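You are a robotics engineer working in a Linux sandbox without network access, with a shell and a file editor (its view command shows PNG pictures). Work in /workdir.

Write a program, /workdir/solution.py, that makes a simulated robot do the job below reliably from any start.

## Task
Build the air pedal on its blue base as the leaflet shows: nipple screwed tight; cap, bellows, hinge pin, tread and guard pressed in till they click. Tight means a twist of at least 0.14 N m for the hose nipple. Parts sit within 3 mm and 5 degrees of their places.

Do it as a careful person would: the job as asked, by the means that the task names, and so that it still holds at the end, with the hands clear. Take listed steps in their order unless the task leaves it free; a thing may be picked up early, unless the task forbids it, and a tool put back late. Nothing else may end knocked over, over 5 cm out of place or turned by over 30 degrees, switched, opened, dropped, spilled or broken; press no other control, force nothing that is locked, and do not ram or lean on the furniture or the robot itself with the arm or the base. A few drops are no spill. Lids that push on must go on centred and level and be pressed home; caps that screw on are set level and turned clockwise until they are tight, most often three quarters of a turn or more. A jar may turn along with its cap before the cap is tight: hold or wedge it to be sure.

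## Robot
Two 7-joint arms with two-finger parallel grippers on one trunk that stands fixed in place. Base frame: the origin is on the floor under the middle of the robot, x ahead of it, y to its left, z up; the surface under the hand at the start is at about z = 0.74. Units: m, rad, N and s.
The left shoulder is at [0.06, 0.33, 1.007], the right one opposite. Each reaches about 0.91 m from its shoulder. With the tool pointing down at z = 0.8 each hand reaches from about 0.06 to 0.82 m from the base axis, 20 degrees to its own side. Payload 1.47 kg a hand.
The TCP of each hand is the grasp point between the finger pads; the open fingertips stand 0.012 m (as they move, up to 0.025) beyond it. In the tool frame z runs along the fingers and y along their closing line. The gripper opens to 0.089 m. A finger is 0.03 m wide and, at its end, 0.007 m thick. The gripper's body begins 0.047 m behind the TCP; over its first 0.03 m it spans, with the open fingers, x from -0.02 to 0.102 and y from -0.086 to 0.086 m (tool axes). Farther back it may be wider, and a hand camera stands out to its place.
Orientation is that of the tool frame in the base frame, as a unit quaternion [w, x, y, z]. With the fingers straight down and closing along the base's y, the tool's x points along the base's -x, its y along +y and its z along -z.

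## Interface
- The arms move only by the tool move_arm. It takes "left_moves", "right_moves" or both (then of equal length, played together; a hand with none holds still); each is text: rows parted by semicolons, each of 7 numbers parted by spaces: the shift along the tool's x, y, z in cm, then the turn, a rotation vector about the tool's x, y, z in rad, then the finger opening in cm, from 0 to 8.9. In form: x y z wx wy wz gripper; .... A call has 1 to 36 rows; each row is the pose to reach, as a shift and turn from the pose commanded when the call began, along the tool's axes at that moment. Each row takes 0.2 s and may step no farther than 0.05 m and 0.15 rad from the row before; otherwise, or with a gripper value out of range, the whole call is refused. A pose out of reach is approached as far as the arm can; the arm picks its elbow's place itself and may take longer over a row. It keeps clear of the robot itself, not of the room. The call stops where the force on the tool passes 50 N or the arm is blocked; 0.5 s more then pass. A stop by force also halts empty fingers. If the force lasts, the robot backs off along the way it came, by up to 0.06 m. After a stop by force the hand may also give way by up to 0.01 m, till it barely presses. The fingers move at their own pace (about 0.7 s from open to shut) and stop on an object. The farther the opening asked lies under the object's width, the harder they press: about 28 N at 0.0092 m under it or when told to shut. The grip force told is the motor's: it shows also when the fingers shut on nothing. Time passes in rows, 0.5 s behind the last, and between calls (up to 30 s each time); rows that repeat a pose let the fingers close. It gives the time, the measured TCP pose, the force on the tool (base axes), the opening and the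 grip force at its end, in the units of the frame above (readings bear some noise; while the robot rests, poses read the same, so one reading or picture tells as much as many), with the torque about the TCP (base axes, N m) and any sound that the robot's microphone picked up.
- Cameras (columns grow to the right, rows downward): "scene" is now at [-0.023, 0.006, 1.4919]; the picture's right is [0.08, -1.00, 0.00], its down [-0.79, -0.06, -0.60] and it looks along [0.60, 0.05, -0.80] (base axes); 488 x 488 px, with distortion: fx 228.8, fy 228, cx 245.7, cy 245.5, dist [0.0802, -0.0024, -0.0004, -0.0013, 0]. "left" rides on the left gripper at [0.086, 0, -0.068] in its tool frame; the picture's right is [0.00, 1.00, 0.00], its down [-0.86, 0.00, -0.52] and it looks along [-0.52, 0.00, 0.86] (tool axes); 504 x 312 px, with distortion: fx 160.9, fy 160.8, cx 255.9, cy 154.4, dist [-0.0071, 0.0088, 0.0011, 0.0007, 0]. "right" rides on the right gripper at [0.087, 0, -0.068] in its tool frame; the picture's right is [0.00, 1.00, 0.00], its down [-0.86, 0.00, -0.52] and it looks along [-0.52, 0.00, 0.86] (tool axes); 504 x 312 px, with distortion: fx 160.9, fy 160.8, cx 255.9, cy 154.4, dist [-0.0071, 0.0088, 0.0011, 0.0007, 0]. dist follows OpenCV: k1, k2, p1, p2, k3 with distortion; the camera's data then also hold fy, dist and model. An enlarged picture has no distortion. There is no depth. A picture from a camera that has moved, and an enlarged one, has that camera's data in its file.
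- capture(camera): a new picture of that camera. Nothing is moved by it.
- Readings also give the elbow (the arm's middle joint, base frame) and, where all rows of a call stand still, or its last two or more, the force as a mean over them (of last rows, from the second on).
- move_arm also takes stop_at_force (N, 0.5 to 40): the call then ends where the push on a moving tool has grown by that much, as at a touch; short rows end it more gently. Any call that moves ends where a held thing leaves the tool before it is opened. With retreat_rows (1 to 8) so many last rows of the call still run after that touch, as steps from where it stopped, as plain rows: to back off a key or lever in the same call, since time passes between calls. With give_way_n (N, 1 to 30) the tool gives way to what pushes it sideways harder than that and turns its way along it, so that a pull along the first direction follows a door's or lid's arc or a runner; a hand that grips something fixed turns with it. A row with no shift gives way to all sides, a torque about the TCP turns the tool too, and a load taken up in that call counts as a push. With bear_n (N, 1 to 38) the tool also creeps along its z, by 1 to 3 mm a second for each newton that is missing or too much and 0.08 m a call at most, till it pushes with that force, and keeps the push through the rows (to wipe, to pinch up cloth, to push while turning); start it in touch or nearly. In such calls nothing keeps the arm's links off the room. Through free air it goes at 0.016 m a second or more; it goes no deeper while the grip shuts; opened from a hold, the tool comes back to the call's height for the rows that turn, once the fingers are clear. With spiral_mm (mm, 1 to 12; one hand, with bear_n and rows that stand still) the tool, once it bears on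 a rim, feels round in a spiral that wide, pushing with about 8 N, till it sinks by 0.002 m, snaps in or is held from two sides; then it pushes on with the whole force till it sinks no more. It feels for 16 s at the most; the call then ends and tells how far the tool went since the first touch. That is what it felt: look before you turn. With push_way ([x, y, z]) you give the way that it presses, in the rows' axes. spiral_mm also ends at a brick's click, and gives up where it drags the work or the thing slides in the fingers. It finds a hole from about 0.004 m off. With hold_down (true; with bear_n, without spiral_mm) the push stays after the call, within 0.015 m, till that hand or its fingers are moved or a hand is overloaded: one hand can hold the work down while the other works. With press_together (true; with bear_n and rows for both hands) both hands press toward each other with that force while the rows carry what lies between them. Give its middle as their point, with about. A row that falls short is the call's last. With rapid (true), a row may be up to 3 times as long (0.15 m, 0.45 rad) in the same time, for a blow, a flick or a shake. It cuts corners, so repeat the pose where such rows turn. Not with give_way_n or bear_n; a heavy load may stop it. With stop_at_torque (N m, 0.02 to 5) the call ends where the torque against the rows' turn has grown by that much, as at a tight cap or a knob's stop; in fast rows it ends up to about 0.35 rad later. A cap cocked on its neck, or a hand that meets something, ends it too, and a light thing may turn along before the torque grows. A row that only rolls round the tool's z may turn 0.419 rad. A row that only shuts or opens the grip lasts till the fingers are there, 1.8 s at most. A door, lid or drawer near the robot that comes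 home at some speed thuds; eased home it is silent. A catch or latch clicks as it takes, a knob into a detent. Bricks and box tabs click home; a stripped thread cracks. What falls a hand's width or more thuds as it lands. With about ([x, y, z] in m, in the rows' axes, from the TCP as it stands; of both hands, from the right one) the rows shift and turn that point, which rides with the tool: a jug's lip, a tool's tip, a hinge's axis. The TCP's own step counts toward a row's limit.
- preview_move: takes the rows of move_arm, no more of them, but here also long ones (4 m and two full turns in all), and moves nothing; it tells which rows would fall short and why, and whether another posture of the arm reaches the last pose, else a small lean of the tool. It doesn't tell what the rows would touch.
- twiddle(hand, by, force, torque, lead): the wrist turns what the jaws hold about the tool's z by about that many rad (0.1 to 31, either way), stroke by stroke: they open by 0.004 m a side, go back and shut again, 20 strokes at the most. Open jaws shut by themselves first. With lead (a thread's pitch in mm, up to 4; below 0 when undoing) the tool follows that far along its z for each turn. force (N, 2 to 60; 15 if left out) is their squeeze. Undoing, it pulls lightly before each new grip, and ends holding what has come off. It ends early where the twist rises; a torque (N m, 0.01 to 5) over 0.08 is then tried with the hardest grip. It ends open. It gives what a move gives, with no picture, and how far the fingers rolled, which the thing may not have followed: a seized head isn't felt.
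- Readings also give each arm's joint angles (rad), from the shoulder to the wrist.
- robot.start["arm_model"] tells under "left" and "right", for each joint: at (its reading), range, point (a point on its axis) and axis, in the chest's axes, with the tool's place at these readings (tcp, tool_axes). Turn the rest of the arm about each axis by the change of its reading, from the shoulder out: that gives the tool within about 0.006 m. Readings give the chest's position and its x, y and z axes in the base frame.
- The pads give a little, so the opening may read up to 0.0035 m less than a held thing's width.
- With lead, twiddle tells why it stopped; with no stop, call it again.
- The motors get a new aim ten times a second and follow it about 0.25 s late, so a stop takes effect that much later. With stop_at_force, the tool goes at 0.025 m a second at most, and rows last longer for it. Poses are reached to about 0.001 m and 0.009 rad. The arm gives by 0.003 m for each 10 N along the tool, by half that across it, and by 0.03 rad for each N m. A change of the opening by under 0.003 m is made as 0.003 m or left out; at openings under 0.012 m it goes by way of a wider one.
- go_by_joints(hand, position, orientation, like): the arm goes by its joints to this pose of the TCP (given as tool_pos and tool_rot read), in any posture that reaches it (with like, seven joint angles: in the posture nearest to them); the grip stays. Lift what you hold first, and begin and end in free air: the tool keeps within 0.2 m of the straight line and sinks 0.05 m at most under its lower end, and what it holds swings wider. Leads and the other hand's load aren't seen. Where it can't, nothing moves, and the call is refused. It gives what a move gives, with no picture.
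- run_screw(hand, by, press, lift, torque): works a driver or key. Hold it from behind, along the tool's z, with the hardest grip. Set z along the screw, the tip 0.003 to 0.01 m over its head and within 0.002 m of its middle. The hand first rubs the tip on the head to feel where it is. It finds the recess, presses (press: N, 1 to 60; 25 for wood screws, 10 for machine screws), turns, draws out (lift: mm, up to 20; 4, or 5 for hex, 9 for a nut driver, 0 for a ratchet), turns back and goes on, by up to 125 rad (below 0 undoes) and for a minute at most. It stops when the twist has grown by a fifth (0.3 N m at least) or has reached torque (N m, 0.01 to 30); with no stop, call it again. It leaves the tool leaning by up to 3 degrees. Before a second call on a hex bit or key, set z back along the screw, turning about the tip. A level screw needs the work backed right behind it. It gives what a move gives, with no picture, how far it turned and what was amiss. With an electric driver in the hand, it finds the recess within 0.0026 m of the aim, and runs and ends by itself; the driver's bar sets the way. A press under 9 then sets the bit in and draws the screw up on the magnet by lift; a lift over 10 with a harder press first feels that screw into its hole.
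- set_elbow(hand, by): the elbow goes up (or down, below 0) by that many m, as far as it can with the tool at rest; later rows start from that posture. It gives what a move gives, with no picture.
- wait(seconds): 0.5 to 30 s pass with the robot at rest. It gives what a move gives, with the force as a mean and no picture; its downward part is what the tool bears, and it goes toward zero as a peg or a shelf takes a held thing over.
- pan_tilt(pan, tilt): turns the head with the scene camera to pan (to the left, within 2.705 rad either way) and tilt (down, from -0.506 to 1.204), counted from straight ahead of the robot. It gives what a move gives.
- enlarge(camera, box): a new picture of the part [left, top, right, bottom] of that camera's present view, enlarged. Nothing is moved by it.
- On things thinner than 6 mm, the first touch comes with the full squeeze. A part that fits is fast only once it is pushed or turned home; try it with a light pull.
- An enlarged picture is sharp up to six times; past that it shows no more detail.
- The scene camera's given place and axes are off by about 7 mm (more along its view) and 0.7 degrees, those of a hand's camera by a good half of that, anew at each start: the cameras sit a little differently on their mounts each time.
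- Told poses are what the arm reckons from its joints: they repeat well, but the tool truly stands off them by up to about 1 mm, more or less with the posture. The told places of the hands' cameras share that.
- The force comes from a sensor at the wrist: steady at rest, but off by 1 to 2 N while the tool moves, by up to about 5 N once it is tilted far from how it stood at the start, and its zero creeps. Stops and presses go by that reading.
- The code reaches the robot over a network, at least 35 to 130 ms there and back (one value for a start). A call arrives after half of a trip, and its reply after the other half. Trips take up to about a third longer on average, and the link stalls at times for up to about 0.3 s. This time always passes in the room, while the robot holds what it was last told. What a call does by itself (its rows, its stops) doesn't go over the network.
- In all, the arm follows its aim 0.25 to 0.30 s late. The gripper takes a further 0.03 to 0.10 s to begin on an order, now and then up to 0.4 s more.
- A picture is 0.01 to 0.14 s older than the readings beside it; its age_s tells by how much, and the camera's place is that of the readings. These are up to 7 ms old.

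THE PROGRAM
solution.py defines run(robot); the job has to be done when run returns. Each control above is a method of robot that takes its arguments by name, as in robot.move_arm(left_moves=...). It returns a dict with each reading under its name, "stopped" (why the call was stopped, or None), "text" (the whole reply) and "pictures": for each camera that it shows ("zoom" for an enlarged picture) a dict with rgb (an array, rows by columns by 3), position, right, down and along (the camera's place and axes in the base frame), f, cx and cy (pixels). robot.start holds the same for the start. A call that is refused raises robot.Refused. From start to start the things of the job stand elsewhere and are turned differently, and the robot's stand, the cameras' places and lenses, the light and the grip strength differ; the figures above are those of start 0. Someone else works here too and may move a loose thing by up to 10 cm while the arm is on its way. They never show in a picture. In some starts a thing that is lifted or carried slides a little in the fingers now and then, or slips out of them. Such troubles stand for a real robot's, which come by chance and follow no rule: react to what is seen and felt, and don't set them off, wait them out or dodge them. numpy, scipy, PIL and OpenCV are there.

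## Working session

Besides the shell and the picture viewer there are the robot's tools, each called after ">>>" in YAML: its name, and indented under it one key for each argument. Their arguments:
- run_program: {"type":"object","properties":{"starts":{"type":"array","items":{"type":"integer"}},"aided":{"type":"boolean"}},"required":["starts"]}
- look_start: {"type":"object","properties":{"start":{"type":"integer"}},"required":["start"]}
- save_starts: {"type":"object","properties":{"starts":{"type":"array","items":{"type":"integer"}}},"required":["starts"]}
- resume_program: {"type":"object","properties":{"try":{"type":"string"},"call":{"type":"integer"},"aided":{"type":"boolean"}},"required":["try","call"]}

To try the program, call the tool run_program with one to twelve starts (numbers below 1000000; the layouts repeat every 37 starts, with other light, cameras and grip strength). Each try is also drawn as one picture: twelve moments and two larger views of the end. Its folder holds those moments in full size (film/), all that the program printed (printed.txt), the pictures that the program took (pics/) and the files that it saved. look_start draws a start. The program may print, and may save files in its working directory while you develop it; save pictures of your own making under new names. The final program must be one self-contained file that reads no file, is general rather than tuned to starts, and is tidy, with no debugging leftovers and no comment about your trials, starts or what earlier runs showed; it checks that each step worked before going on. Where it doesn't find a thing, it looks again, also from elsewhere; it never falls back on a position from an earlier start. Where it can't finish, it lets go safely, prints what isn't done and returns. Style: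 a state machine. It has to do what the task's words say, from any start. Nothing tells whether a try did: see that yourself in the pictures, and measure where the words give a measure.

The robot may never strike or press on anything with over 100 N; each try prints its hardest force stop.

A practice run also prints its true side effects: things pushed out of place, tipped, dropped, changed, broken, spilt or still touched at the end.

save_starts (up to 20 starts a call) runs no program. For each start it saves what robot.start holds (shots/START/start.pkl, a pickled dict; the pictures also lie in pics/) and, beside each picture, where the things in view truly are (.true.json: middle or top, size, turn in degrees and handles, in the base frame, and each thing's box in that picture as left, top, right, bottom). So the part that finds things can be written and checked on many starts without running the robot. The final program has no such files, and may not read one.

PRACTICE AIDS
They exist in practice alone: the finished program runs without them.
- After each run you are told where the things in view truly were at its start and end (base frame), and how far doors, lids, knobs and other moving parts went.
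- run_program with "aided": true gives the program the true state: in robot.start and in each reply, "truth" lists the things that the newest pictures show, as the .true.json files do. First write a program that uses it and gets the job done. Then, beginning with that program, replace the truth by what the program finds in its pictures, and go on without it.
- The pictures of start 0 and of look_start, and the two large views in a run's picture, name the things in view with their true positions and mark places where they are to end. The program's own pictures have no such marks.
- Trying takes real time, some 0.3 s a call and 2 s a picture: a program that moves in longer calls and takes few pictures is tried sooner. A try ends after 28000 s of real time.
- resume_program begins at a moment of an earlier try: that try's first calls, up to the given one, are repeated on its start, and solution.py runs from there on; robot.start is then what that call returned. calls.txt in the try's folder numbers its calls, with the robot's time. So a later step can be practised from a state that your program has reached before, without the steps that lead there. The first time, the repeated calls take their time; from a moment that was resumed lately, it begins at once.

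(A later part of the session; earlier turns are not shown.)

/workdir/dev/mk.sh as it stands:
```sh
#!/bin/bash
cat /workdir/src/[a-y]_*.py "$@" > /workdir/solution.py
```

View /tmp/m.png

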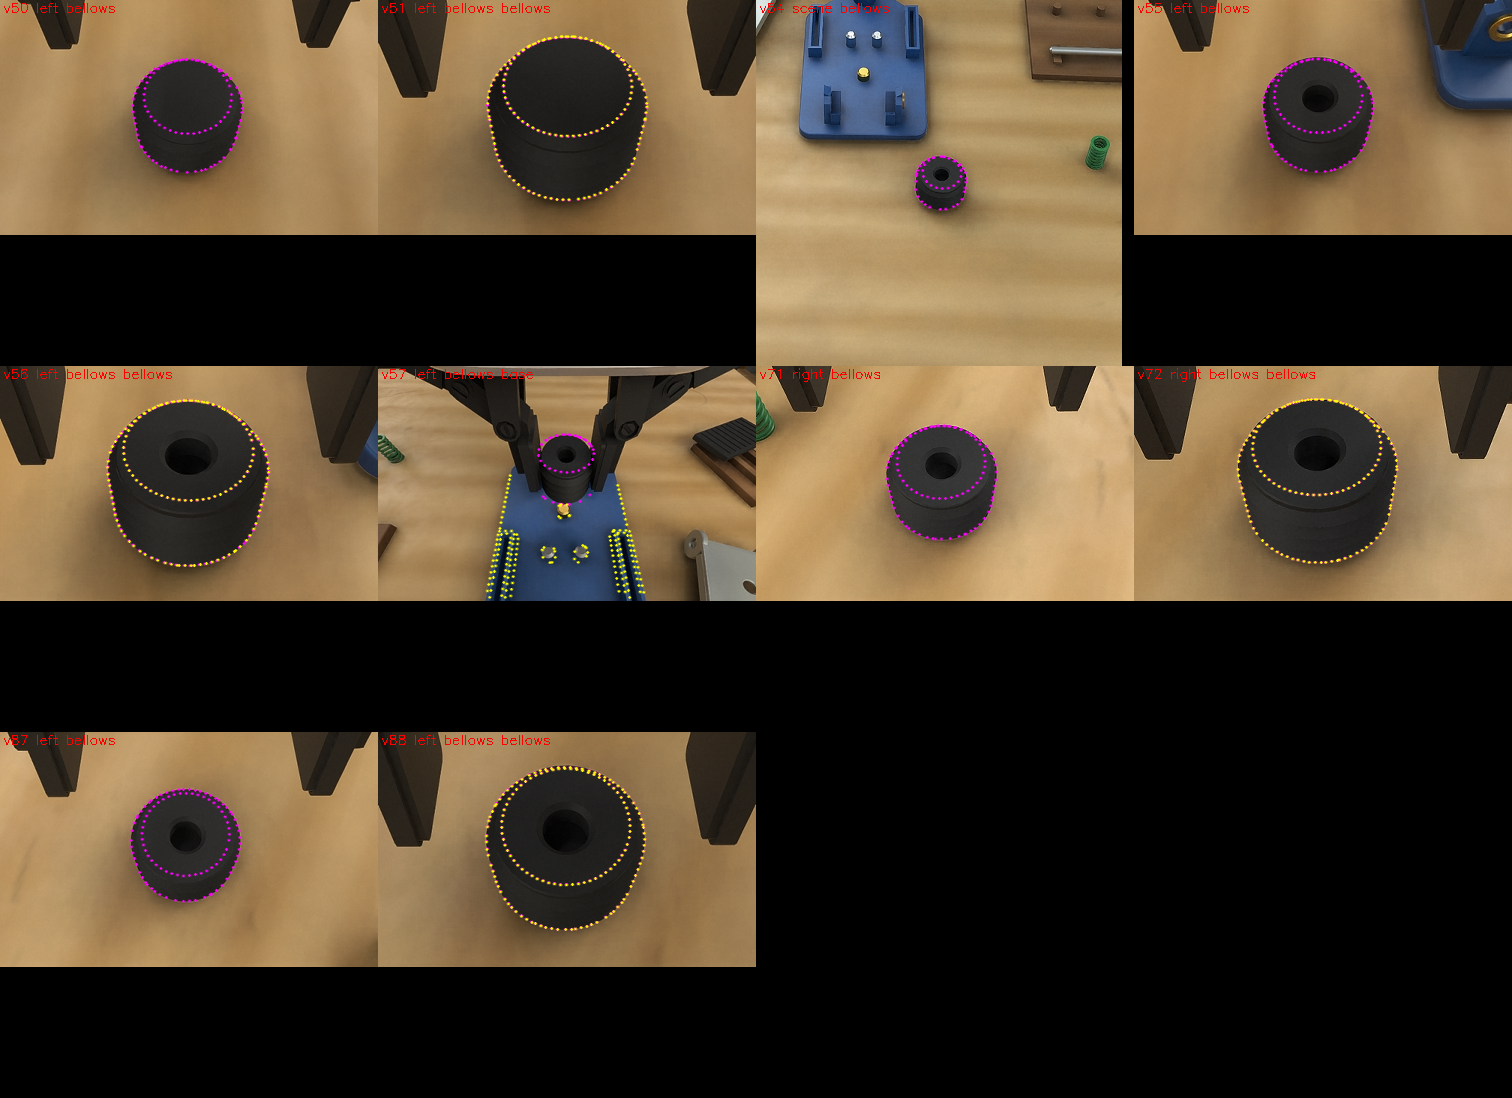

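```bash
cd /workdir; grep -v '^     ' runs/047_start100023/log.txt | grep -v 'true base' | cut -c1-200 | sed -n '/^SURVEY step 2/,/^SURVEY step 3/p' | grep -v '^   base' | grep -v '^   short\|^   push\|^   load' | grep -n -B8 -A14 'tilt 90 mine' | head -120
```

```text
117-RECOVER step 2 bellows  [calls 549 views 121 real 1556s] l tilt 14 yaw -158 cam^
118-PUT_DOWN step 2 bellows  [calls 552 views 121 real 1561s] l tilt 14 yaw -158 cam^
119-!! SETBACK the left arm was stopped: stopped (left hand): the held thing left the tool; the commanded pose is now the measured one
120-RECOVER step 2 bellows  [calls 554 views 121 real 1568s] l tilt 11 yaw 142 cam^
121-SURVEY step 2 bellows  [calls 556 views 121 real 1570s] l tilt 11 yaw 142 cam^
122-   seek v123 scene bellows 0.86 at [491.3 -107.9 754.5] moved [0.1 0.4 -0.0][0.0 0.0 0.0]
123-TAKE step 2 bellows  [calls 557 views 124 real 1579s] l tilt 0 yaw 89 camv
124-   plan bellows left cost 0.19 w 44 tilt 14 yaw 134 camv 
125:    ~ true bellows [487.0 -108.0 761.0] yaw -114.0 tilt 90 mine [491.3 -107.9 754.5]
126-   seek v124 left bellows 0.99 at [485.2 -107.0 761.9] moved [-6.1 1.0 7.4][-34.1 -83.4 -0.1]
127-TAKE step 2 bellows  [calls 561 views 125 real 1591s] l tilt 14 yaw 134 camv
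128-   plan bellows left cost 0.83 w 44 tilt 48 yaw 157 cam^ 
129:    ~ true bellows [487.0 -108.0 761.0] yaw -114.0 tilt 90 mine [485.2 -107.0 761.9]
130-   seek v125 left bellows 0.89 at [485.9 -107.2 761.0] moved [0.8 -0.3 -0.9][-0.1 -0.2 -1.2]
131:    ~ true bellows [487.0 -108.0 761.0] yaw -114.0 tilt 90 mine [485.9 -107.2 761.0]
132-   refine v126 take_state bellows 0.52 [0.5 -0.0 -0.4][-0.0 -0.1 0.1]
133-   refine v126 take_state bellows 0.52 [0.6 -0.0 -1.1][0.0 0.1 -0.0]
134-SEAT step 2 bellows  [calls 569 views 127 real 1615s] l tilt 48 yaw 155 cam^
135-    ~ true bellows [614.0 2.0 810.0] yaw -23.0 tilt 179 mine [614.2 0.9 810.8]
136-    ~ true bellows [614.0 1.0 779.0] yaw -23.0 tilt 180 mine [614.3 -0.7 779.8]
137-    ~ true bellows [614.0 1.0 778.0] yaw -23.0 tilt 179 mine [614.2 -0.2 778.7]
138-    ~ true bellows [614.0 0.0 778.0] yaw -23.0 tilt 179 mine [614.4 -1.5 778.9]
139-    ~ true bellows [616.0 -2.0 779.0] yaw -23.0 tilt 179 mine [616.3 -3.0 779.1]
140-    ~ true bellows [613.0 3.0 779.0] yaw -23.0 tilt 180 mine [613.4 1.0 779.6]
141-    ~ true bellows [614.0 0.0 779.0] yaw -23.0 tilt 180 mine [613.6 -1.6 779.3]
142-    ~ true bellows [615.0 2.0 778.0] yaw -23.0 tilt 179 mine [615.2 0.4 779.2]
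143-    ~ true bellows [616.0 -3.0 778.0] yaw -23.0 tilt 180 mine [615.9 -4.4 778.8]
144-    ~ true bellows [614.0 3.0 779.0] yaw -23.0 tilt 180 mine [614.1 1.8 779.2]
145-    ~ true bellows [616.0 1.0 778.0] yaw -23.0 tilt 180 mine [615.4 0.0 779.1]
--
169-RECOVER step 2 bellows  [calls 758 views 154 real 1973s] l tilt 14 yaw 22 camv
170-PUT_DOWN step 2 bellows  [calls 761 views 154 real 1979s] l tilt 14 yaw 22 camv
171-!! SETBACK the left arm was stopped: stopped (left hand): the held thing left the tool; the commanded pose is now the measured one
172-RECOVER step 2 bellows  [calls 763 views 154 real 1986s] l tilt 13 yaw 148 camv
173-SURVEY step 2 bellows  [calls 765 views 154 real 1987s] l tilt 13 yaw 148 camv
174-   seek v156 scene bellows 0.94 at [442.7 36.4 761.8] moved [-4.9 -0.6 7.3][17.9 24.2 0.0]
175-TAKE step 2 bellows  [calls 766 views 157 real 1995s] l tilt 0 yaw 89 camv
176-   plan bellows right cost 0.22 w 44 tilt 17 yaw -58 cam^ 
177:    ~ true bellows [442.0 36.0 761.0] yaw -106.0 tilt 90 mine [442.7 36.4 761.8]
178-   seek v157 right bellows 0.92 at [441.9 37.1 762.1] moved [-0.8 0.7 0.2][-31.8 -111.2 -23.4]
179-TAKE step 2 bellows  [calls 769 views 158 real 2005s] r tilt 17 yaw -58 cam^
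180-   plan bellows right cost 1.00 w 44 tilt 39 yaw -15 camv 
181:    ~ true bellows [442.0 36.0 761.0] yaw -106.0 tilt 90 mine [441.9 37.1 762.1]
182-   seek v158 right bellows 0.87 at [440.5 37.4 761.4] moved [-1.4 0.3 -0.7][0.0 0.1 0.1]
183:    ~ true bellows [442.0 36.0 761.0] yaw -106.0 tilt 90 mine [440.5 37.4 761.4]
184-   refine v159 take_state bellows 0.70 [0.2 0.0 -0.2][0.0 0.1 -0.0]
185-   refine v159 take_state bellows 0.67 [0.3 -0.0 -0.2][0.0 0.1 -0.1]
186-SEAT step 2 bellows  [calls 778 views 160 real 2025s] r tilt 39 yaw -15 camv
187-    ~ true bellows [613.0 1.0 806.0] yaw 90.0 tilt 4 mine [613.9 0.7 811.0]
188-    ~ true bellows [613.0 1.0 774.0] yaw 89.0 tilt 4 mine [613.7 0.8 779.0]
189-    ~ true bellows [615.0 0.0 774.0] yaw 90.0 tilt 4 mine [615.3 0.8 778.6]
190-    ~ true bellows [615.0 0.0 774.0] yaw 90.0 tilt 4 mine [615.3 0.8 779.0]
191-    ~ true bellows [615.0 0.0 774.0] yaw 90.0 tilt 4 mine [614.9 1.0 778.3]
192-    ~ true bellows [614.0 -1.0 775.0] yaw 90.0 tilt 4 mine [613.9 0.4 778.7]
193-    ~ true bellows [615.0 0.0 773.0] yaw 90.0 tilt 4 mine [615.2 0.5 778.2]
194-    ~ true bellows [614.0 1.0 774.0] yaw 90.0 tilt 4 mine [614.5 1.6 778.9]
195-    ~ true bellows [616.0 1.0 776.0] yaw 90.0 tilt 4 mine [616.4 2.3 780.2]
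196-    ~ true bellows [611.0 -2.0 775.0] yaw 90.0 tilt 4 mine [611.4 -1.8 780.0]
197-    ~ true bellows [615.0 0.0 774.0] yaw 90.0 tilt 4 mine [615.3 0.6 778.9]
```

```bash
cd /workdir; for r in 47_100013 47_100014 47_100018; do echo == $r; dev/lg.sh $r 'missed the' 22 1 | cut -c1-200; done; cat dev/lg.sh; cat dev/mkres.py; cat dev/z_resume.tmpl
```

```text
== 47_100013
   seek v10 scene base 0.86 at [693.5 -50.6 762.7] moved [6.4 -0.2 0.2][-0.1 -0.1 0.6]
SURVEY step 0 nipple  [calls 18 views 11 real 78s] l tilt 0 yaw 90 camv
   base v11 scene [0.79] at [692.0 -50.6 739.9] 0.6 moved [-1.6 0.1 -0.1][-0.1 0.0 -0.0]
   seek v13 scene board 0.87 at [765.3 -209.2 750.6] moved [8.0 -1.8 0.1][-0.1 0.0 6.7]
   seek v14 scene rest 0.30 at [922.8 -456.0 748.0] moved [0.7 1.4 0.0][-0.0 0.0 -2.8]
   seek v15 scene rest 0.52 at [560.1 134.7 748.0] moved [-0.5 -0.1 -0.0][0.0 0.0 -1.7]
   seek v16 scene guard 1.03 at [835.0 205.5 764.9] moved [4.0 0.1 -0.1][0.0 -0.1 -0.2]
   seek v17 scene treadle 1.01 at [715.9 70.0 752.9] moved [0.9 0.2 -0.1][0.1 0.2 -2.2]
   seek v18 scene tread 1.13 at [486.8 141.0 752.9] moved [-6.4 -0.7 7.7][-6.6 -10.9 -4.0]
   seek v19 scene bellows 1.14 at [520.9 -2.1 754.6] moved [0.3 -0.1 0.1][-0.0 -0.1 0.0]
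   seek v20 scene pin 0.90 at [736.7 -201.6 756.9] moved [-12.4 4.1 8.8][-0.0 0.0 4.5]
   seek v21 scene nipple 0.76 at [641.8 -252.1 752.2] moved [0.2 -0.1 0.0][0.0 0.0 11.5]
   seek v22 scene cap 1.19 at [673.9 -389.4 747.3] moved [1.3 0.1 -0.0][0.0 -0.0 13.8]
   seek v23 scene spring 1.17 at [566.0 -155.7 754.7] moved [0.1 0.4 -0.0][-0.0 0.0 0.0]
   seek v24 scene spring 1.18 at [540.5 -328.2 754.7] moved [-0.9 1.0 -0.0][-0.0 0.0 0.0]
TAKE step 0 nipple  [calls 18 views 25 real 162s] l tilt 0 yaw 90 camv
   plan nipple right cost 0.77 w 24 tilt 51 yaw -168 cam^ 
    ~ true nipple [642.0 -250.0 752.0] yaw -172.0 tilt 90 mine [641.8 -252.1 752.2]
   seek v25 right nipple 0.92 at [637.9 -249.6 751.8] moved [-3.9 2.4 -0.4][0.0 -0.0 -3.5]
    ~ true nipple [642.0 -250.0 752.0] yaw -172.0 tilt 90 mine [637.9 -249.6 751.8]
   refine v26 take_state nipple 0.75 [0.2 0.2 -0.0][0.0 -0.0 0.0]
   refine v26 take_state nipple 0.76 [0.3 0.2 -0.4][-0.0 0.0 0.0]
!! SETBACK the fingers have missed the nipple
RECOVER step 0 nipple  [calls 27 views 27 real 189s] r tilt 52 yaw -171 cam^
== 47_100014
   seek v20 scene nipple 0.72 at [787.0 -102.4 752.1] moved [-0.2 -1.6 -0.0][0.0 -0.0 -108.0]
   seek v21 scene nipple 0.45 at [883.7 -364.9 754.0] moved [1.8 -0.5 1.9][58.1 15.6 66.9]
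   seek v22 scene nipple 0.32 at [779.0 459.3 752.1] moved [-0.4 -4.7 -0.0][0.0 0.0 60.0]
   seek v23 scene cap 1.18 at [462.0 -69.6 747.4] moved [0.5 0.1 0.0][0.0 -0.0 -0.0]
   seek v24 scene spring 1.24 at [536.2 -259.9 754.7] moved [-0.3 0.8 -0.0][-0.0 -0.0 0.0]
   seek v25 scene spring 1.19 at [574.3 -147.2 754.7] moved [1.1 0.2 -0.0][-0.0 -0.0 0.0]
TAKE step 0 nipple  [calls 18 views 26 real 192s] l tilt 0 yaw 90 camv
   plan nipple right cost 1.53 w 35 tilt 28 yaw -2 camv stopover [484.2 -187.4 752.2]
    ~ true nipple [788.0 -101.0 752.0] yaw -88.0 tilt 90 mine [787.0 -102.4 752.1]
   seek v26 right nipple 0.93 at [787.7 -100.5 752.3] moved [0.7 1.9 0.2][-0.0 0.0 5.0]
    ~ true nipple [788.0 -101.0 752.0] yaw -88.0 tilt 90 mine [787.7 -100.5 752.3]
   refine v27 take_state nipple 0.82 [0.2 -0.2 0.2][0.1 0.0 -0.0]
   refine v27 take_state nipple 0.82 [0.2 -0.1 0.1][0.2 0.0 0.2]
PUT_DOWN step 0 nipple  [calls 26 views 28 real 224s] r tilt 27 yaw 2 camv
   push depth 20.0 limit 2 -> went 4.1 side [0.5 0.4 0.0] force 3.0 clicks 0
TAKE step 0 nipple  [calls 35 views 28 real 250s] r tilt 5 yaw -149 camv
   plan nipple left cost 0.76 w 24 tilt 52 yaw 119 cam^ 
    ~ true nipple [482.0 -178.0 752.0] yaw -150.0 tilt 90 mine [480.0 -180.0 752.2]
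   seek v28 left nipple 0.87 at [482.1 -177.8 752.5] moved [2.1 2.2 0.3][-0.0 -0.0 0.1]
    ~ true nipple [482.0 -178.0 752.0] yaw -150.0 tilt 90 mine [482.1 -177.8 752.5]
   refine v29 take_state nipple 0.84 [0.1 0.3 0.0][-0.1 -0.1 -0.0]
   refine v29 take_state nipple 0.79 [0.1 0.3 0.0][-0.1 -0.1 0.0]
!! SETBACK the fingers have missed the nipple
RECOVER step 0 nipple  [calls 46 views 30 real 288s] l tilt 52 yaw 119 cam^
== 47_100018
   seek v43 scene nipple 0.00 
   seek v44 scene nipple 0.79 at [732.2 -175.1 752.2] moved [0.4 0.6 0.0][0.0 0.0 -12.9]
TAKE step 0 nipple  [calls 70 views 45 real 438s] r tilt 0 yaw -89 camv
   plan nipple left cost 1.03 w 24 tilt 51 yaw 107 cam^ 
    ~ true nipple [734.0 -173.0 751.0] yaw -85.0 tilt 121 mine [732.2 -175.1 752.2]
   seek v45 left nipple 0.83 at [733.4 -173.4 751.5] moved [1.2 1.7 -0.6][-31.7 -9.7 -30.1]
TAKE step 0 nipple  [calls 73 views 46 real 456s] l tilt 52 yaw 106 cam^
   plan nipple right cost 1.56 w 24 tilt 13 yaw -106 cam^ stopover [514.2 -217.4 752.2]
    ~ true nipple [734.0 -173.0 751.0] yaw -85.0 tilt 121 mine [733.4 -173.4 751.5]
   seek v46 right nipple 0.95 at [732.9 -174.4 751.6] moved [-0.5 -1.0 0.1][0.1 -0.1 -0.1]
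    ~ true nipple [734.0 -173.0 751.0] yaw -85.0 tilt 121 mine [732.9 -174.4 751.6]
   refine v47 take_state nipple 0.85 [0.2 -0.2 -0.1][0.1 -0.0 0.0]
   refine v47 take_state nipple 0.82 [0.1 -0.1 0.0][0.2 0.0 0.1]
PUT_DOWN step 0 nipple  [calls 82 views 48 real 492s] r tilt 14 yaw -106 cam^
   push depth 20.0 limit 2 -> went 5.4 side [0.2 0.0 0.0] force 5.8 clicks 0
TAKE step 0 nipple  [calls 93 views 48 real 517s] r tilt 45 yaw -60 cam^
   plan nipple left cost 0.79 w 24 tilt 52 yaw 119 cam^ 
    ~ true nipple [510.0 -209.0 752.0] yaw 30.0 tilt 90 mine [510.0 -210.0 752.2]
   seek v48 left nipple 0.87 at [508.8 -208.5 752.4] moved [-1.2 1.5 0.2][-0.0 -0.0 -0.1]
    ~ true nipple [510.0 -209.0 752.0] yaw 30.0 tilt 90 mine [508.8 -208.5 752.4]
   refine v49 take_state nipple 0.80 [0.1 0.0 0.0][-0.1 -0.0 0.1]
   refine v49 take_state nipple 0.77 [0.1 0.0 -0.0][-0.1 -0.0 0.1]
!! SETBACK the fingers have missed the nipple
RECOVER step 0 nipple  [calls 104 views 50 real 552s] l tilt 52 yaw 119 cam^
#!/bin/bash
# lg.sh run_start pattern [before] [after] [max]: overview lines round a pattern
d=$(printf 'runs/%03d_start%s' ${1%_*} ${1#*_})
grep -v '^     ' $d/log.txt | grep -v 'true base' | grep -m${5:-1} -B${3:-14} -A${4:-2} -E "$2" | cut -c1-160
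# mkres.py RUN DONE [EXTRA]: dev build that goes on from a moment of RUN with DONE steps done
import sys,os,pickle
run,done=sys.argv[1:3]; extra=sys.argv[3] if len(sys.argv)>3 else 'pass'
st=pickle.load(open(f'/workdir/runs/{run}/start.pkl','rb')); st.pop('truth',None)
s=open('/workdir/dev/z_resume.tmpl').read().replace('@RUN@',run).replace('@DONE@',done).replace('@EXTRA@',extra).replace('@BLOB@',repr(pickle.dumps(st)))
os.system('bash /workdir/dev/mk.sh dev/z_debug.py'); open('/workdir/solution.py','a').write(s)

_run0 = run
def run(robot):
    st = _pickle.load(open('/workdir/runs/@RUN@/start.pkl', 'rb')) if _os.path.exists('/workdir/runs/@RUN@/start.pkl') else _pickle.loads(@BLOB@)
    now = robot.wait(seconds=0.5)
    st.update({k: v for k, v in now.items() if k != 'pictures'})
    st['pictures'] = {c: robot.capture(camera=c)['pictures'][c] for c in ('left', 'right', 'scene')}
    robot.start = st
    o = Job.orient_state
    def orient(self):
        s = o(self)
        for step in STEPS[:@DONE@]:
            t = Thing(step.kind, self.bench.base.pose @ step.seat); t.fitted = True; self.bench.things.append(t)
        self.done = @DONE@
        return s
    Job.orient_state = orient
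    @EXTRA@
    _run0(robot)
```

```bash
cd /workdir; for r in 047_start100013 047_start100014 047_start100018 046_start100007; do echo == $r; grep -m1 -B12 'missed the' runs/$r/log.txt | cut -c1-160; done; echo; grep -h 'plan nipple' runs/04[3-7]_start*/log.txt | awk '{print "tilt",$9}' | sort | uniq -c; grep -c 'missed the' runs/04[3-7]_start*/log.txt | grep -v ':0'
```

```text
== 047_start100013
    ~ true base [694.0 -50.0 763.0] yaw -90.0 tilt 0 
   seek v25 right nipple 0.92 at [637.9 -249.6 751.8] moved [-3.9 2.4 -0.4][0.0 -0.0 -3.5]
      t: 72.7 r r6 p[594.4 -255.6 787.0] F[-0.2 0.1 -0.1] M[-0.01 -0.04 0.02] o42.9/0  
    ~ true nipple [642.0 -250.0 752.0] yaw -172.0 tilt 90 mine [637.9 -249.6 751.8]
    ~ true base [694.0 -50.0 763.0] yaw -90.0 tilt 0 
   refine v26 take_state nipple 0.75 [0.2 0.2 -0.0][0.0 -0.0 0.0]
   refine v26 take_state nipple 0.76 [0.3 0.2 -0.4][-0.0 0.0 0.0]
      t: 73.8 r r1 p[597.9 -255.7 784.0] F[-0.1 0.4 0.1] M[-0.03 0.00 -0.02] o42.9/0  
      t: 76.5 r r10 p[617.8 -252.1 768.6] F[-0.2 0.0 0.0] M[0.01 -0.03 0.02] o42.9/0  
      t: 78.0 r r1 p[617.8 -251.9 768.2] F[0.0 0.1 0.1] M[0.00 0.02 0.01] o12.9/0  
      t: 79.0 r r1 p[617.8 -251.9 768.3] F[0.0 0.2 0.1] M[0.00 0.02 0.01] o30.7/0  
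      t: 81.1 r r7 p[567.0 -259.1 808.1] F[0.1 0.0 0.1] M[0.01 0.02 0.03] o30.7/0  
!! SETBACK the fingers have missed the nipple
== 047_start100014
    ~ true base [644.0 100.0 763.0] yaw -90.0 tilt 0 
   seek v28 left nipple 0.87 at [482.1 -177.8 752.5] moved [2.1 2.2 0.3][-0.0 -0.0 0.1]
      t: 118.7 l r6 p[459.9 -140.4 787.8] F[0.0 0.1 0.1] M[-0.12 -0.07 0.01] o42.0/0  
    ~ true nipple [482.0 -178.0 752.0] yaw -150.0 tilt 90 mine [482.1 -177.8 752.5]
    ~ true base [644.0 100.0 763.0] yaw -90.0 tilt 0 
   refine v29 take_state nipple 0.84 [0.1 0.3 0.0][-0.1 -0.1 -0.0]
   refine v29 take_state nipple 0.79 [0.1 0.3 0.0][-0.1 -0.1 0.0]
      t: 119.8 l r1 p[462.1 -141.4 784.7] F[0.0 -0.2 -0.4] M[-0.14 -0.11 0.02] o42.0/0  
      t: 122.5 l r10 p[472.1 -160.7 769.8] F[0.0 0.0 0.0] M[-0.13 -0.09 0.02] o42.0/0  
      t: 123.8 l r1 p[472.1 -160.5 769.7] F[0.1 0.4 0.1] M[-0.15 -0.09 0.00] o12.0/0  
      t: 124.9 l r1 p[472.1 -160.6 769.8] F[-0.1 0.2 0.0] M[-0.14 -0.10 0.01] o30.0/0  
      t: 127.0 l r7 p[446.1 -115.3 809.1] F[0.2 0.2 0.1] M[-0.13 -0.07 -0.01] o30.0/0  
!! SETBACK the fingers have missed the nipple
== 047_start100018
    ~ true base [594.0 -50.0 763.0] yaw -90.0 tilt 0 
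   seek v48 left nipple 0.87 at [508.8 -208.5 752.4] moved [-1.2 1.5 0.2][-0.0 -0.0 -0.1]
      t: 269.6 l r6 p[486.4 -170.3 787.4] F[-1.0 0.2 -0.9] M[-0.12 -0.15 0.09] o41.8/0  
    ~ true nipple [510.0 -209.0 752.0] yaw 30.0 tilt 90 mine [508.8 -208.5 752.4]
    ~ true base [594.0 -50.0 763.0] yaw -90.0 tilt 0 
   refine v49 take_state nipple 0.80 [0.1 0.0 0.0][-0.1 -0.0 0.1]
   refine v49 take_state nipple 0.77 [0.1 0.0 -0.0][-0.1 -0.0 0.1]
      t: 270.8 l r1 p[488.8 -172.8 785.2] F[-1.0 0.6 -0.7] M[-0.14 -0.13 0.05] o41.8/0  
      t: 273.4 l r10 p[498.8 -191.0 769.2] F[-1.1 0.7 -1.0] M[-0.17 -0.16 0.06] o41.8/0  
      t: 274.7 l r1 p[498.8 -190.7 769.7] F[-1.2 1.1 0.3] M[-0.18 -0.19 0.08] o12.4/1  
      t: 275.8 l r1 p[499.0 -191.7 768.4] F[-1.1 0.4 -1.1] M[-0.15 -0.17 0.08] o30.4/0  
      t: 277.8 l r7 p[473.0 -147.0 809.0] F[-1.3 0.7 -1.2] M[-0.19 -0.19 0.07] o30.4/0  
!! SETBACK the fingers have missed the nipple
== 046_start100007
    ~ true base [594.0 50.0 763.0] yaw -90.0 tilt 0 
   seek v42 left nipple 0.92 at [738.4 29.6 752.3] moved [1.1 0.3 0.2][0.0 -0.0 -2.2]
      t: 225.3 l r6 p[694.1 29.9 788.0] F[0.2 0.2 0.0] M[-0.01 0.00 -0.01] o41.9/0  
    ~ true nipple [739.0 29.0 752.0] yaw 90.0 tilt 90 mine [738.4 29.6 752.3]
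    ~ true base [594.0 50.0 763.0] yaw -90.0 tilt 0 
   refine v43 take_state nipple 0.74 [-0.1 -0.1 0.2][-0.0 -0.1 0.1]
   refine v43 take_state nipple 0.75 [-0.1 -0.1 0.2][-0.0 -0.2 0.0]
      t: 227.1 l r1 p[698.3 28.9 784.1] F[0.3 0.2 0.0] M[-0.03 0.00 -0.03] o41.9/0  
      t: 230.4 l r10 p[718.1 30.5 769.9] F[0.3 -0.2 0.1] M[0.01 0.02 0.02] o41.9/0  
      t: 231.6 l r1 p[718.0 30.5 769.8] F[0.0 -0.1 0.4] M[0.01 0.04 0.00] o12.0/0  
      t: 232.6 l r1 p[718.0 30.5 769.7] F[0.2 0.0 0.3] M[0.01 0.03 0.00] o30.1/0  
      t: 234.5 l r7 p[666.8 30.9 809.8] F[0.3 0.0 0.1] M[-0.01 0.02 0.00] o30.1/0  
!! SETBACK the fingers have missed the nipple

      8 tilt 0
      2 tilt 12
      3 tilt 13
      2 tilt 22
      3 tilt 23
      2 tilt 24
      2 tilt 25
      1 tilt 27
      1 tilt 28
      2 tilt 31
      7 tilt 33
      8 tilt 34
      3 tilt 35
      5 tilt 36
      1 tilt 45
      8 tilt 46
      1 tilt 5
      1 tilt 50
      7 tilt 51
     10 tilt 52
      3 tilt 56
      1 tilt 72
      1 tilt 9
      3 tilt 97
      1 tilt 98
runs/046_start100007/log.txt:1
runs/047_start100013/log.txt:2
runs/047_start100014/log.txt:1
runs/047_start100018/log.txt:2
runs/047_start100020/log.txt:1
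```

```bash
cd /workdir; grep -v 'true base' runs/047_start100023/log.txt | cut -c1-170 | sed -n '/^SEAT step 2 bellows  \[calls 778/,/^SURVEY step 3/p' | grep -v '^      t:' | head -90
```

```text
SEAT step 2 bellows  [calls 778 views 160 real 2025s] r tilt 39 yaw -15 camv
      refused the right arm refused: it found no way there; nothing moved
    ~ true bellows [613.0 1.0 806.0] yaw 90.0 tilt 4 mine [613.9 0.7 811.0]
   load v160 bellows 0.47/0.53 in tool [0.0 0.0 0.0][0.0 0.0 0.0]
   base v160 right [0.73] at [643.0 0.5 739.6] -0.4 moved [0.2 -0.2 -0.5][0.0 -0.1 0.0]
    ~ true bellows [613.0 1.0 774.0] yaw 89.0 tilt 4 mine [613.7 0.8 779.0]
   load v161 bellows 0.44/0.49 in tool [0.0 -0.0 0.0][-0.0 -0.0 -0.0]
   base v161 right [0.71] at [642.9 0.5 739.6] -0.4 moved [-0.1 -0.0 0.1][-0.0 -0.1 -0.0]
   push depth 22.0 limit 4 -> went 7.0 side [1.9 0.0 0.0] force 5.6 clicks 1
   short 7.1 off [1.7 0.3 -0.0][0.2 -0.2 0.0]
   short 7.3 off [1.6 0.1 0.0][0.1 0.1 0.0]
    ~ true bellows [615.0 0.0 774.0] yaw 90.0 tilt 4 mine [615.3 0.8 778.6]
   load v162 bellows 0.47/0.51 in tool [0.0 -0.0 -0.0][-0.0 -0.0 -0.0]
   base v162 right [0.71] at [642.9 -0.0 740.1] -0.4 moved [-0.0 -0.5 0.5][0.0 0.0 0.0]
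   push depth 22.0 limit 4 -> went 7.4 side [1.3 0.1 0.0] force 4.8 clicks 1
   short 6.8 off [1.7 0.7 -0.0][0.3 -0.1 0.0]
   short 7.0 off [1.7 0.6 -0.0][0.1 -0.1 0.0]
    ~ true bellows [615.0 0.0 774.0] yaw 90.0 tilt 4 mine [615.3 0.8 779.0]
   load v163 bellows 0.50/0.55 in tool [-0.5 -0.9 0.3][-0.0 -0.2 -0.0]
   base v163 right [0.73] at [642.9 0.0 740.1] -0.4 moved [0.0 0.0 -0.1][-0.0 -0.0 -0.0]
   push depth 22.0 limit 4 -> went 8.0 side [-0.1 0.2 0.0] force 5.2 clicks 1
   short 6.2 off [1.3 1.2 -0.0][0.1 -0.4 0.0]
   short 6.5 off [1.3 1.1 -0.0][-0.0 -0.3 -0.0]
    ~ true bellows [615.0 0.0 774.0] yaw 90.0 tilt 4 mine [614.9 1.0 778.3]
   load v164 bellows 0.50/0.55 in tool [0.1 -0.4 0.2][0.0 0.0 0.0]
   base v164 right [0.72] at [642.8 0.4 739.8] -0.4 moved [-0.2 0.4 -0.2][0.0 0.0 0.0]
   push depth 22.0 limit 4 -> went 2.6 side [1.0 1.1 0.0] force 4.0 clicks 1
   short 11.9 off [0.3 -0.1 -0.0][0.5 -0.2 0.0]
   short 11.9 off [0.5 0.1 -0.0][0.4 0.1 0.0]
    ~ true bellows [614.0 -1.0 775.0] yaw 90.0 tilt 4 mine [613.9 0.4 778.7]
   load v165 bellows 0.48/0.55 in tool [0.4 1.3 -0.5][-0.0 0.2 -0.0]
   base v165 right [0.73] at [642.9 0.6 739.8] -0.4 moved [0.1 0.2 0.0][0.0 -0.0 0.0]
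   push depth 22.0 limit 4 -> went 7.4 side [0.3 1.0 0.0] force 4.8 clicks 1
   short 7.2 off [1.9 -0.2 -0.0][0.2 -0.8 -0.0]
   short 7.4 off [1.8 -0.3 -0.0][0.1 -0.5 -0.0]
    ~ true bellows [615.0 0.0 773.0] yaw 90.0 tilt 4 mine [615.2 0.5 778.2]
   load v166 bellows 0.49/0.55 in tool [0.0 -0.0 -0.0][-0.0 -0.0 -0.0]
   base v166 right [0.73] at [643.0 0.1 739.8] -0.4 moved [0.2 -0.4 -0.0][-0.0 0.0 -0.0]
   push depth 22.0 limit 4 -> went 1.9 side [0.9 -0.1 0.0] force 4.5 clicks 1
   short 12.1 off [0.5 1.3 -0.0][0.0 -0.3 0.0]
   short 11.9 off [0.8 1.4 -0.0][0.0 -0.1 0.0]
    ~ true bellows [614.0 1.0 774.0] yaw 90.0 tilt 4 mine [614.5 1.6 778.9]
   load v167 bellows 0.54/0.57 in tool [-0.6 -1.1 0.5][-0.0 -0.2 -0.0]
   base v167 right [0.72] at [643.0 0.2 739.9] -0.4 moved [0.0 0.1 0.1][0.0 0.0 -0.0]
   push depth 22.0 limit 4 -> went 3.4 side [-0.4 -0.1 0.0] force 4.6 clicks 1
   short 10.5 off [1.9 1.9 -0.0][-0.2 0.2 -0.0]
   short 9.3 off [1.4 1.3 0.0][-0.0 0.1 0.0]
    ~ true bellows [616.0 1.0 776.0] yaw 90.0 tilt 4 mine [616.4 2.3 780.2]
   load v168 bellows 0.48/0.50 in tool [0.6 1.1 -0.5][0.0 0.2 0.0]
   base v168 right [0.74] at [642.7 0.1 739.8] -0.4 moved [-0.4 -0.1 -0.1][-0.0 -0.0 -0.0]
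   push depth 22.0 limit 4 -> went 0.1 side [0.1 0.1 0.0] force 4.3 clicks 1
   short 14.7 off [-2.2 -2.2 -0.0][-0.0 -0.4 -0.0]
   short 14.8 off [-2.0 -2.2 -0.0][-0.2 -0.1 -0.0]
    ~ true bellows [611.0 -2.0 775.0] yaw 90.0 tilt 4 mine [611.4 -1.8 780.0]
   load v169 bellows 0.48/0.52 in tool [-0.0 -0.0 -0.0][-0.0 0.0 -0.0]
   base v169 right [0.72] at [642.9 0.2 739.9] -0.4 moved [0.3 0.1 0.1][0.0 -0.0 0.0]
   push depth 22.0 limit 4 -> went 5.8 side [1.4 0.4 0.0] force 4.7 clicks 1
   short 7.0 off [1.8 0.5 -0.0][0.1 -0.1 0.0]
   short 7.3 off [1.7 0.5 0.0][0.0 0.1 0.0]
    ~ true bellows [615.0 0.0 774.0] yaw 90.0 tilt 4 mine [615.3 0.6 778.9]
   load v170 bellows 0.47/0.53 in tool [0.0 -0.0 -0.0][-0.0 -0.0 -0.0]
   base v170 right [0.71] at [643.0 0.2 739.9] -0.3 moved [0.0 0.0 0.0][-0.0 -0.0 0.0]
!! SETBACK the bellows does not go in
RECOVER step 2 bellows  [calls 868 views 171 real 2179s] r tilt 49 yaw -135 cam^
PUT_DOWN step 2 bellows  [calls 871 views 171 real 2184s] r tilt 49 yaw -135 cam^
   push depth 20.0 limit 2 -> went 0.2 side [0.2 0.0 0.0] force 4.1 clicks 1
SURVEY step 2 bellows  [calls 880 views 171 real 2199s] r tilt 50 yaw -45 cam^
   base v171 scene [0.81] at [642.8 0.5 740.1] -0.4 moved [-0.1 0.3 0.2][0.0 0.2 -0.1]
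   seek v173 scene bellows 1.15 at [420.3 119.8 754.7] moved [0.3 -0.2 0.2][0.0 -0.1 -0.0]
TAKE step 2 bellows  [calls 881 views 174 real 2205s] r tilt 0 yaw -89 camv
   plan bellows right cost 0.22 w 44 tilt 13 yaw 179 camv 
    ~ true bellows [421.0 119.0 755.0] yaw -180.0 tilt 0 mine [420.3 119.8 754.7]
   seek v174 right bellows 0.98 at [419.9 119.7 754.7] moved [-0.3 -0.1 0.0][0.0 -0.0 0.0]
    ~ true bellows [421.0 119.0 755.0] yaw -180.0 tilt 0 mine [419.9 119.7 754.7]
   refine v175 take_state bellows 0.61 [-0.3 -0.2 -0.2][-0.0 -0.1 -0.0]
   refine v175 take_state bellows 0.61 [-0.3 -0.1 -0.2][-0.0 -0.1 -0.0]
SEAT step 2 bellows  [calls 889 views 176 real 2221s] r tilt 13 yaw 179 camv
    ~ true bellows [613.0 1.0 811.0] yaw -23.0 tilt 0 mine [614.1 0.8 811.3]
   load v176 bellows 0.66/0.66 in tool [0.3 0.7 0.2][-0.0 -0.0 0.0]
   base v176 right [0.70] at [643.2 0.7 739.9] -0.3 moved [0.4 0.2 -0.2][-0.0 0.0 0.1]
    ~ true bellows [613.0 0.0 780.0] yaw -23.0 tilt 0 mine [614.2 0.7 778.9]
   load v177 bellows 0.58/0.62 in tool [-0.5 -0.3 -0.4][-0.0 0.3 0.0]
   base v177 right [0.71] at [643.3 0.7 739.8] -0.3 moved [0.1 0.0 -0.1][-0.0 0.0 -0.0]
   push depth 22.0 limit 4 -> went 8.2 side [0.6 -0.7 0.0] force 4.1 clicks 1
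   short 6.0 off [0.7 -0.6 -0.0][-0.0 -0.1 -0.0]
   short 5.8 off [1.0 -0.9 -0.0][-0.1 0.1 0.0]
    ~ true bellows [614.0 0.0 780.0] yaw -23.0 tilt 0 mine [614.8 0.0 779.3]
   load v178 bellows 0.58/0.62 in tool [-0.1 -0.0 -0.1][0.0 -0.0 -0.0]
   base v178 right [0.72] at [643.1 0.3 739.9] -0.4 moved [-0.2 -0.4 0.1][-0.0 0.0 -0.0]
   push depth 22.0 limit 4 -> went 7.7 side [1.1 -0.5 0.0] force 4.5 clicks 1
```

```bash
cd /workdir; grep -v 'true base' runs/047_start100023/log.txt | cut -c1-170 | sed -n '/^SEAT step 2 bellows  \[calls 889/,/^SURVEY step 3/p' | head -110; echo; for f in runs/04[3467]_start*/log.txt; do sed -n '/^SEAT step 2/,/^CONFIRM step 2/p' $f | grep -E '^   short' | awk 'NR%2==1{printf "%s ",$2}' | cut -c1-60; echo; done | tr '\n' '|'
```

```text
SEAT step 2 bellows  [calls 889 views 176 real 2221s] r tilt 13 yaw 179 camv
      t: 1248.1 r J p[553.3 41.3 847.1] F[0.7 0.5 -1.1] M[-0.11 0.09 -0.02] o35.6/7  
      t: 1249.6 r J p[591.4 16.6 856.3] F[0.9 0.3 -0.6] M[-0.06 0.14 -0.03] o35.6/7  
      t: 1250.8 r J p[616.4 -0.3 829.0] F[1.0 1.0 -1.0] M[-0.17 0.14 -0.06] o35.6/7  
      t: 1251.9 r r2 p[616.4 -0.2 829.3] F[1.0 0.8 -0.7] M[-0.14 0.14 -0.05] o35.6/7  
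    ~ true bellows [613.0 1.0 811.0] yaw -23.0 tilt 0 mine [614.1 0.8 811.3]
   load v176 bellows 0.66/0.66 in tool [0.3 0.7 0.2][-0.0 -0.0 0.0]
   base v176 right [0.70] at [643.2 0.7 739.9] -0.3 moved [0.4 0.2 -0.2][-0.0 0.0 0.1]
      t: 1254.7 r r6 p[616.5 -1.0 797.2] F[1.0 0.3 -0.3] M[-0.05 0.15 -0.03] o43.6/27  
    ~ true bellows [613.0 0.0 780.0] yaw -23.0 tilt 0 mine [614.2 0.7 778.9]
   load v177 bellows 0.58/0.62 in tool [-0.5 -0.3 -0.4][-0.0 0.3 0.0]
   base v177 right [0.71] at [643.3 0.7 739.8] -0.3 moved [0.1 0.0 -0.1][-0.0 0.0 -0.0]
      t: 1256.0 r r2 p[616.3 -0.3 797.2] F[0.7 0.5 -0.7] M[-0.09 0.10 -0.03] o43.9/28  
      t: 1256.9 r r1 p[616.3 -0.1 796.2] F[0.3 0.3 -0.5] M[-0.06 0.04 -0.02] o43.9/28  
      t: 1257.8 r r1 p[616.4 -0.2 795.0] F[0.8 0.1 -0.6] M[-0.03 0.11 -0.02] o43.9/28  
      t: 1258.6 r r1 p[616.4 -0.2 793.8] F[0.5 0.2 -0.8] M[-0.05 0.07 -0.02] o43.9/28  
      t: 1259.5 r r1 p[616.3 -0.2 792.7] F[0.7 0.1 -0.7] M[-0.03 0.10 -0.02] o43.9/28  
      t: 1260.5 r r1 p[616.1 -1.2 790.4] F[1.0 0.1 -0.4] M[-0.03 0.15 -0.03] o43.9/28  
      t: 1261.3 r r1 p[616.3 -1.0 789.9] F[1.0 0.1 -0.1] M[-0.05 0.12 -0.03] o43.9/28  
      t: 1262.2 r r1 p[616.6 -1.0 789.6] F[1.0 0.1 1.3] M[-0.10 0.10 -0.03] o43.9/28  
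      t: 1263.0 r r1 p[616.6 -1.1 789.4] F[1.6 0.0 2.5] M[-0.08 0.00 -0.02] o43.9/28  
      t: 1263.9 r r1 p[616.9 -1.0 789.0] F[1.6 -0.3 3.4] M[-0.11 0.05 -0.03] o43.9/28  
   push depth 22.0 limit 4 -> went 8.2 side [0.6 -0.7 0.0] force 4.1 clicks 1
   short 6.0 off [0.7 -0.6 -0.0][-0.0 -0.1 -0.0]
      t: 1264.7 r r1 p[617.2 -1.2 788.8] F[2.0 0.6 -0.3] M[-0.09 0.04 -0.03] o43.9/28  
   short 5.8 off [1.0 -0.9 -0.0][-0.1 0.1 0.0]
      t: 1266.0 r r3 p[616.8 -1.2 797.1] F[0.8 0.5 -0.6] M[-0.08 0.12 -0.04] o43.9/28  
    ~ true bellows [614.0 0.0 780.0] yaw -23.0 tilt 0 mine [614.8 0.0 779.3]
   load v178 bellows 0.58/0.62 in tool [-0.1 -0.0 -0.1][0.0 -0.0 -0.0]
   base v178 right [0.72] at [643.1 0.3 739.9] -0.4 moved [-0.2 -0.4 0.1][-0.0 0.0 -0.0]
      t: 1267.3 r r2 p[615.8 -0.2 796.9] F[0.9 0.4 -0.4] M[-0.07 0.14 -0.04] o43.9/28  
      t: 1268.2 r r1 p[615.9 -0.4 796.1] F[1.3 0.2 -0.6] M[-0.04 0.19 -0.04] o43.9/28  
      t: 1269.0 r r1 p[616.0 -0.4 794.9] F[1.0 0.2 -0.6] M[-0.05 0.14 -0.03] o43.9/28  
      t: 1269.9 r r1 p[616.0 -0.4 793.8] F[0.8 0.7 -0.8] M[-0.12 0.11 -0.05] o43.9/28  
      t: 1270.7 r r1 p[616.2 -0.5 792.4] F[0.6 0.4 -1.0] M[-0.08 0.06 -0.03] o43.9/27  
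      t: 1271.6 r r1 p[616.3 -0.3 790.3] F[0.3 0.5 -0.4] M[-0.09 0.05 -0.02] o43.9/28  
      t: 1272.5 r r1 p[616.5 -0.2 789.9] F[0.5 0.3 0.6] M[-0.10 0.04 -0.03] o43.9/28  
      t: 1273.3 r r1 p[616.7 -0.3 789.8] F[0.6 0.1 1.9] M[-0.12 0.06 -0.03] o43.9/28  
      t: 1274.2 r r1 p[616.9 -0.5 789.4] F[1.7 -0.2 3.1] M[-0.10 0.04 -0.02] o43.9/28  
      t: 1275.0 r r1 p[616.9 -0.7 789.2] F[1.0 -0.4 4.1] M[-0.15 0.05 -0.03] o43.9/28  
   push depth 22.0 limit 4 -> went 7.7 side [1.1 -0.5 0.0] force 4.5 clicks 1
   short 6.2 off [0.9 -0.1 -0.0][-0.2 -0.1 0.0]
      t: 1275.8 r r1 p[617.1 -0.8 789.1] F[1.5 0.1 0.6] M[-0.04 0.06 -0.02] o43.9/28  
   short 6.1 off [1.1 -0.1 -0.0][-0.1 0.1 0.0]
      t: 1277.1 r r3 p[617.5 -0.7 796.6] F[0.9 0.5 -0.6] M[-0.09 0.12 -0.05] o43.9/28  
    ~ true bellows [614.0 1.0 779.0] yaw -23.0 tilt 0 mine [615.6 0.5 779.0]
   load v179 bellows 0.61/0.65 in tool [0.1 0.4 0.1][-0.0 -0.1 0.0]
   base v179 right [0.73] at [643.5 0.7 740.0] -0.3 moved [0.4 0.3 0.1][0.0 -0.0 0.0]
      t: 1278.6 r r2 p[617.6 -1.8 797.6] F[0.8 0.1 -0.8] M[-0.04 0.11 -0.02] o43.9/28  
      t: 1279.5 r r1 p[617.5 -1.3 796.0] F[0.6 0.5 -0.8] M[-0.09 0.08 -0.03] o43.9/28  
      t: 1280.3 r r1 p[617.4 -1.1 795.1] F[0.5 0.7 -0.9] M[-0.13 0.06 -0.03] o43.9/28  
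      t: 1281.2 r r1 p[617.9 -1.5 794.1] F[0.6 0.5 -0.7] M[-0.09 0.08 -0.03] o43.9/28  
      t: 1282.0 r r1 p[617.7 -1.5 793.0] F[0.6 0.5 -1.0] M[-0.08 0.08 -0.03] o43.9/28  
      t: 1282.9 r r1 p[617.6 -1.6 791.9] F[0.3 0.2 -0.7] M[-0.05 0.03 -0.02] o43.9/28  
      t: 1283.7 r r1 p[617.8 -1.4 790.7] F[0.5 0.1 -0.9] M[-0.04 0.06 -0.02] o43.9/27  
      t: 1284.6 r r1 p[617.4 -1.4 788.4] F[1.0 0.2 -0.6] M[-0.05 0.15 -0.03] o43.9/28  
      t: 1285.4 r r1 p[617.3 -1.6 787.0] F[0.7 0.3 -0.4] M[-0.06 0.10 -0.03] o43.9/28  
      t: 1286.3 r r1 p[617.5 -1.8 786.1] F[0.5 0.5 -0.4] M[-0.09 0.07 -0.03] o43.9/28  
      t: 1287.1 r r1 p[617.6 -1.6 784.8] F[0.8 0.5 -0.5] M[-0.08 0.12 -0.04] o43.9/28  
      t: 1288.0 r r1 p[617.6 -1.5 784.2] F[0.7 0.3 0.4] M[-0.06 0.12 -0.03] o43.9/28  
      t: 1288.8 r r1 p[617.6 -1.4 784.2] F[0.6 -0.1 2.1] M[-0.03 0.15 -0.02] o43.9/28  
      t: 1289.7 r r1 p[617.5 -1.4 784.2] F[1.2 0.3 3.3] M[-0.10 0.11 -0.03] o43.9/28  
   push depth 22.0 limit 4 -> went 13.4 side [-0.1 0.4 0.0] force 4.1 clicks 1
   short 1.0 off [1.3 -0.6 -0.0][0.1 -0.2 -0.0]
      t: 1290.5 r r1 p[617.5 -1.3 784.1] F[0.8 0.2 2.6] M[-0.07 0.16 -0.02] o43.9/28  
      t: 1291.6 r r1 p[617.7 -1.7 783.8] F[0.3 0.3 -0.7] M[-0.07 0.04 -0.03] o62.0/0  
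      t: 1293.7 r r7 p[603.1 4.0 846.3] F[1.1 0.1 -0.6] M[-0.04 0.15 -0.03] o62.0/0  
CONFIRM step 2 bellows  [calls 935 views 180 real 2287s] r tilt 14 yaw -23 camv
    ~ true bellows [614.0 0.0 767.0] yaw -23.0 tilt 0 mine [615.8 0.4 766.3]
   base v180 right [0.77] at [643.1 0.6 740.0] -0.3 moved [-0.4 -0.1 -0.0][0.0 0.0 -0.0]
   refine v180 sits bellows 0.60 [-0.2 0.3 0.5][-0.1 0.1 0.0]
FASTEN step 2 bellows  [calls 935 views 181 real 2288s] r tilt 14 yaw -23 camv
      t: 1295.5 r r1 p[603.1 4.0 846.1] F[1.0 0.4 -0.5] M[-0.08 0.13 -0.04] o12.3/0  
      t: 1297.9 r J p[613.8 1.4 845.4] F[0.4 0.1 -0.9] M[-0.01 0.07 -0.01] o12.3/0  
      t: 1298.9 r r2 p[613.8 1.4 845.5] F[1.2 0.3 -0.6] M[-0.05 0.18 -0.01] o12.3/0  
    ~ true bellows [614.0 0.0 767.0] yaw -23.0 tilt 0 mine [614.1 0.8 766.8]
   base v181 right [0.78] at [642.8 0.4 740.0] -0.3 moved [-0.3 -0.2 0.0][-0.1 0.0 0.0]
      t: 1301.7 r r9 p[614.0 -0.1 809.2] F[0.5 0.6 -0.8] M[-0.09 0.09 -0.01] o12.3/0  
      t: 1302.5 r r1 p[614.1 -0.2 807.2] F[1.0 0.3 -0.9] M[-0.05 0.16 -0.01] o12.3/0  
      t: 1303.4 r r1 p[614.6 0.2 806.7] F[0.4 0.0 2.3] M[-0.09 0.23 -0.01] o12.3/0  
      t: 1304.2 r r1 p[614.6 0.1 806.6] F[0.1 -0.6 4.7] M[-0.14 0.22 -0.01] o12.3/0  
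      t: 1305.1 r r1 p[614.7 0.0 806.5] F[-1.2 -0.5 8.9] M[-0.20 0.30 -0.01] o12.3/0  
      t: 1305.9 r r1 p[614.9 0.0 806.5] F[-3.0 -1.8 11.8] M[-0.18 0.32 -0.01] o12.3/0  
      t: 1306.8 r r1 p[614.8 -0.1 806.4] F[-2.8 -2.1 14.2] M[-0.22 0.33 -0.01] o12.3/0  
      t: 1307.6 r r1 p[614.9 0.0 806.4] F[-4.4 -3.6 18.6] M[-0.25 0.45 -0.01] o12.3/1  
      t: 1308.5 r r1 p[614.6 -0.4 805.4] F[-3.7 -2.8 19.7] M[-0.26 0.43 -0.01] o12.7/0  heard: snap
   push depth 30.0 limit 36 -> went 3.8 side [0.6 -0.3 0.0] force 20.5 clicks 2
      t: 1309.5 r r2 p[614.5 -0.4 805.4] F[-0.1 0.6 0.7] M[-0.12 0.11 -0.01] o12.3/0  
      t: 1311.2 r r5 p[614.2 0.2 844.9] F[0.8 0.4 -0.3] M[-0.07 0.12 -0.01] o12.3/0  
CONFIRM step 2 bellows  [calls 949 views 182 real 2305s] r tilt 0 yaw -120 camv
SURVEY step 3 spring  [calls 949 views 182 real 2305s] l tilt 0 yaw 89 camv

|5.9 6.0 1.0 ||6.0 1.3 ||1.5 ||2.1 ||1.3 ||0.9 ||1.3 ||6.2 1.3 ||1.2 ||6.9 1.8 ||1.2 ||1.3 ||5.8 6.3 0.9 ||1.6 ||1.1 ||1.2 ||6.1 6.0 1.0 ||6.3 1.0 ||1.3 ||1.2 ||1.0 ||1.4 ||0.9 |||1.6 ||1.1 ||11.0 11.7 11.5 11.6 11.3 11.1 11.4 11.0 11.6 11.3 11.3 11.3 ||
```

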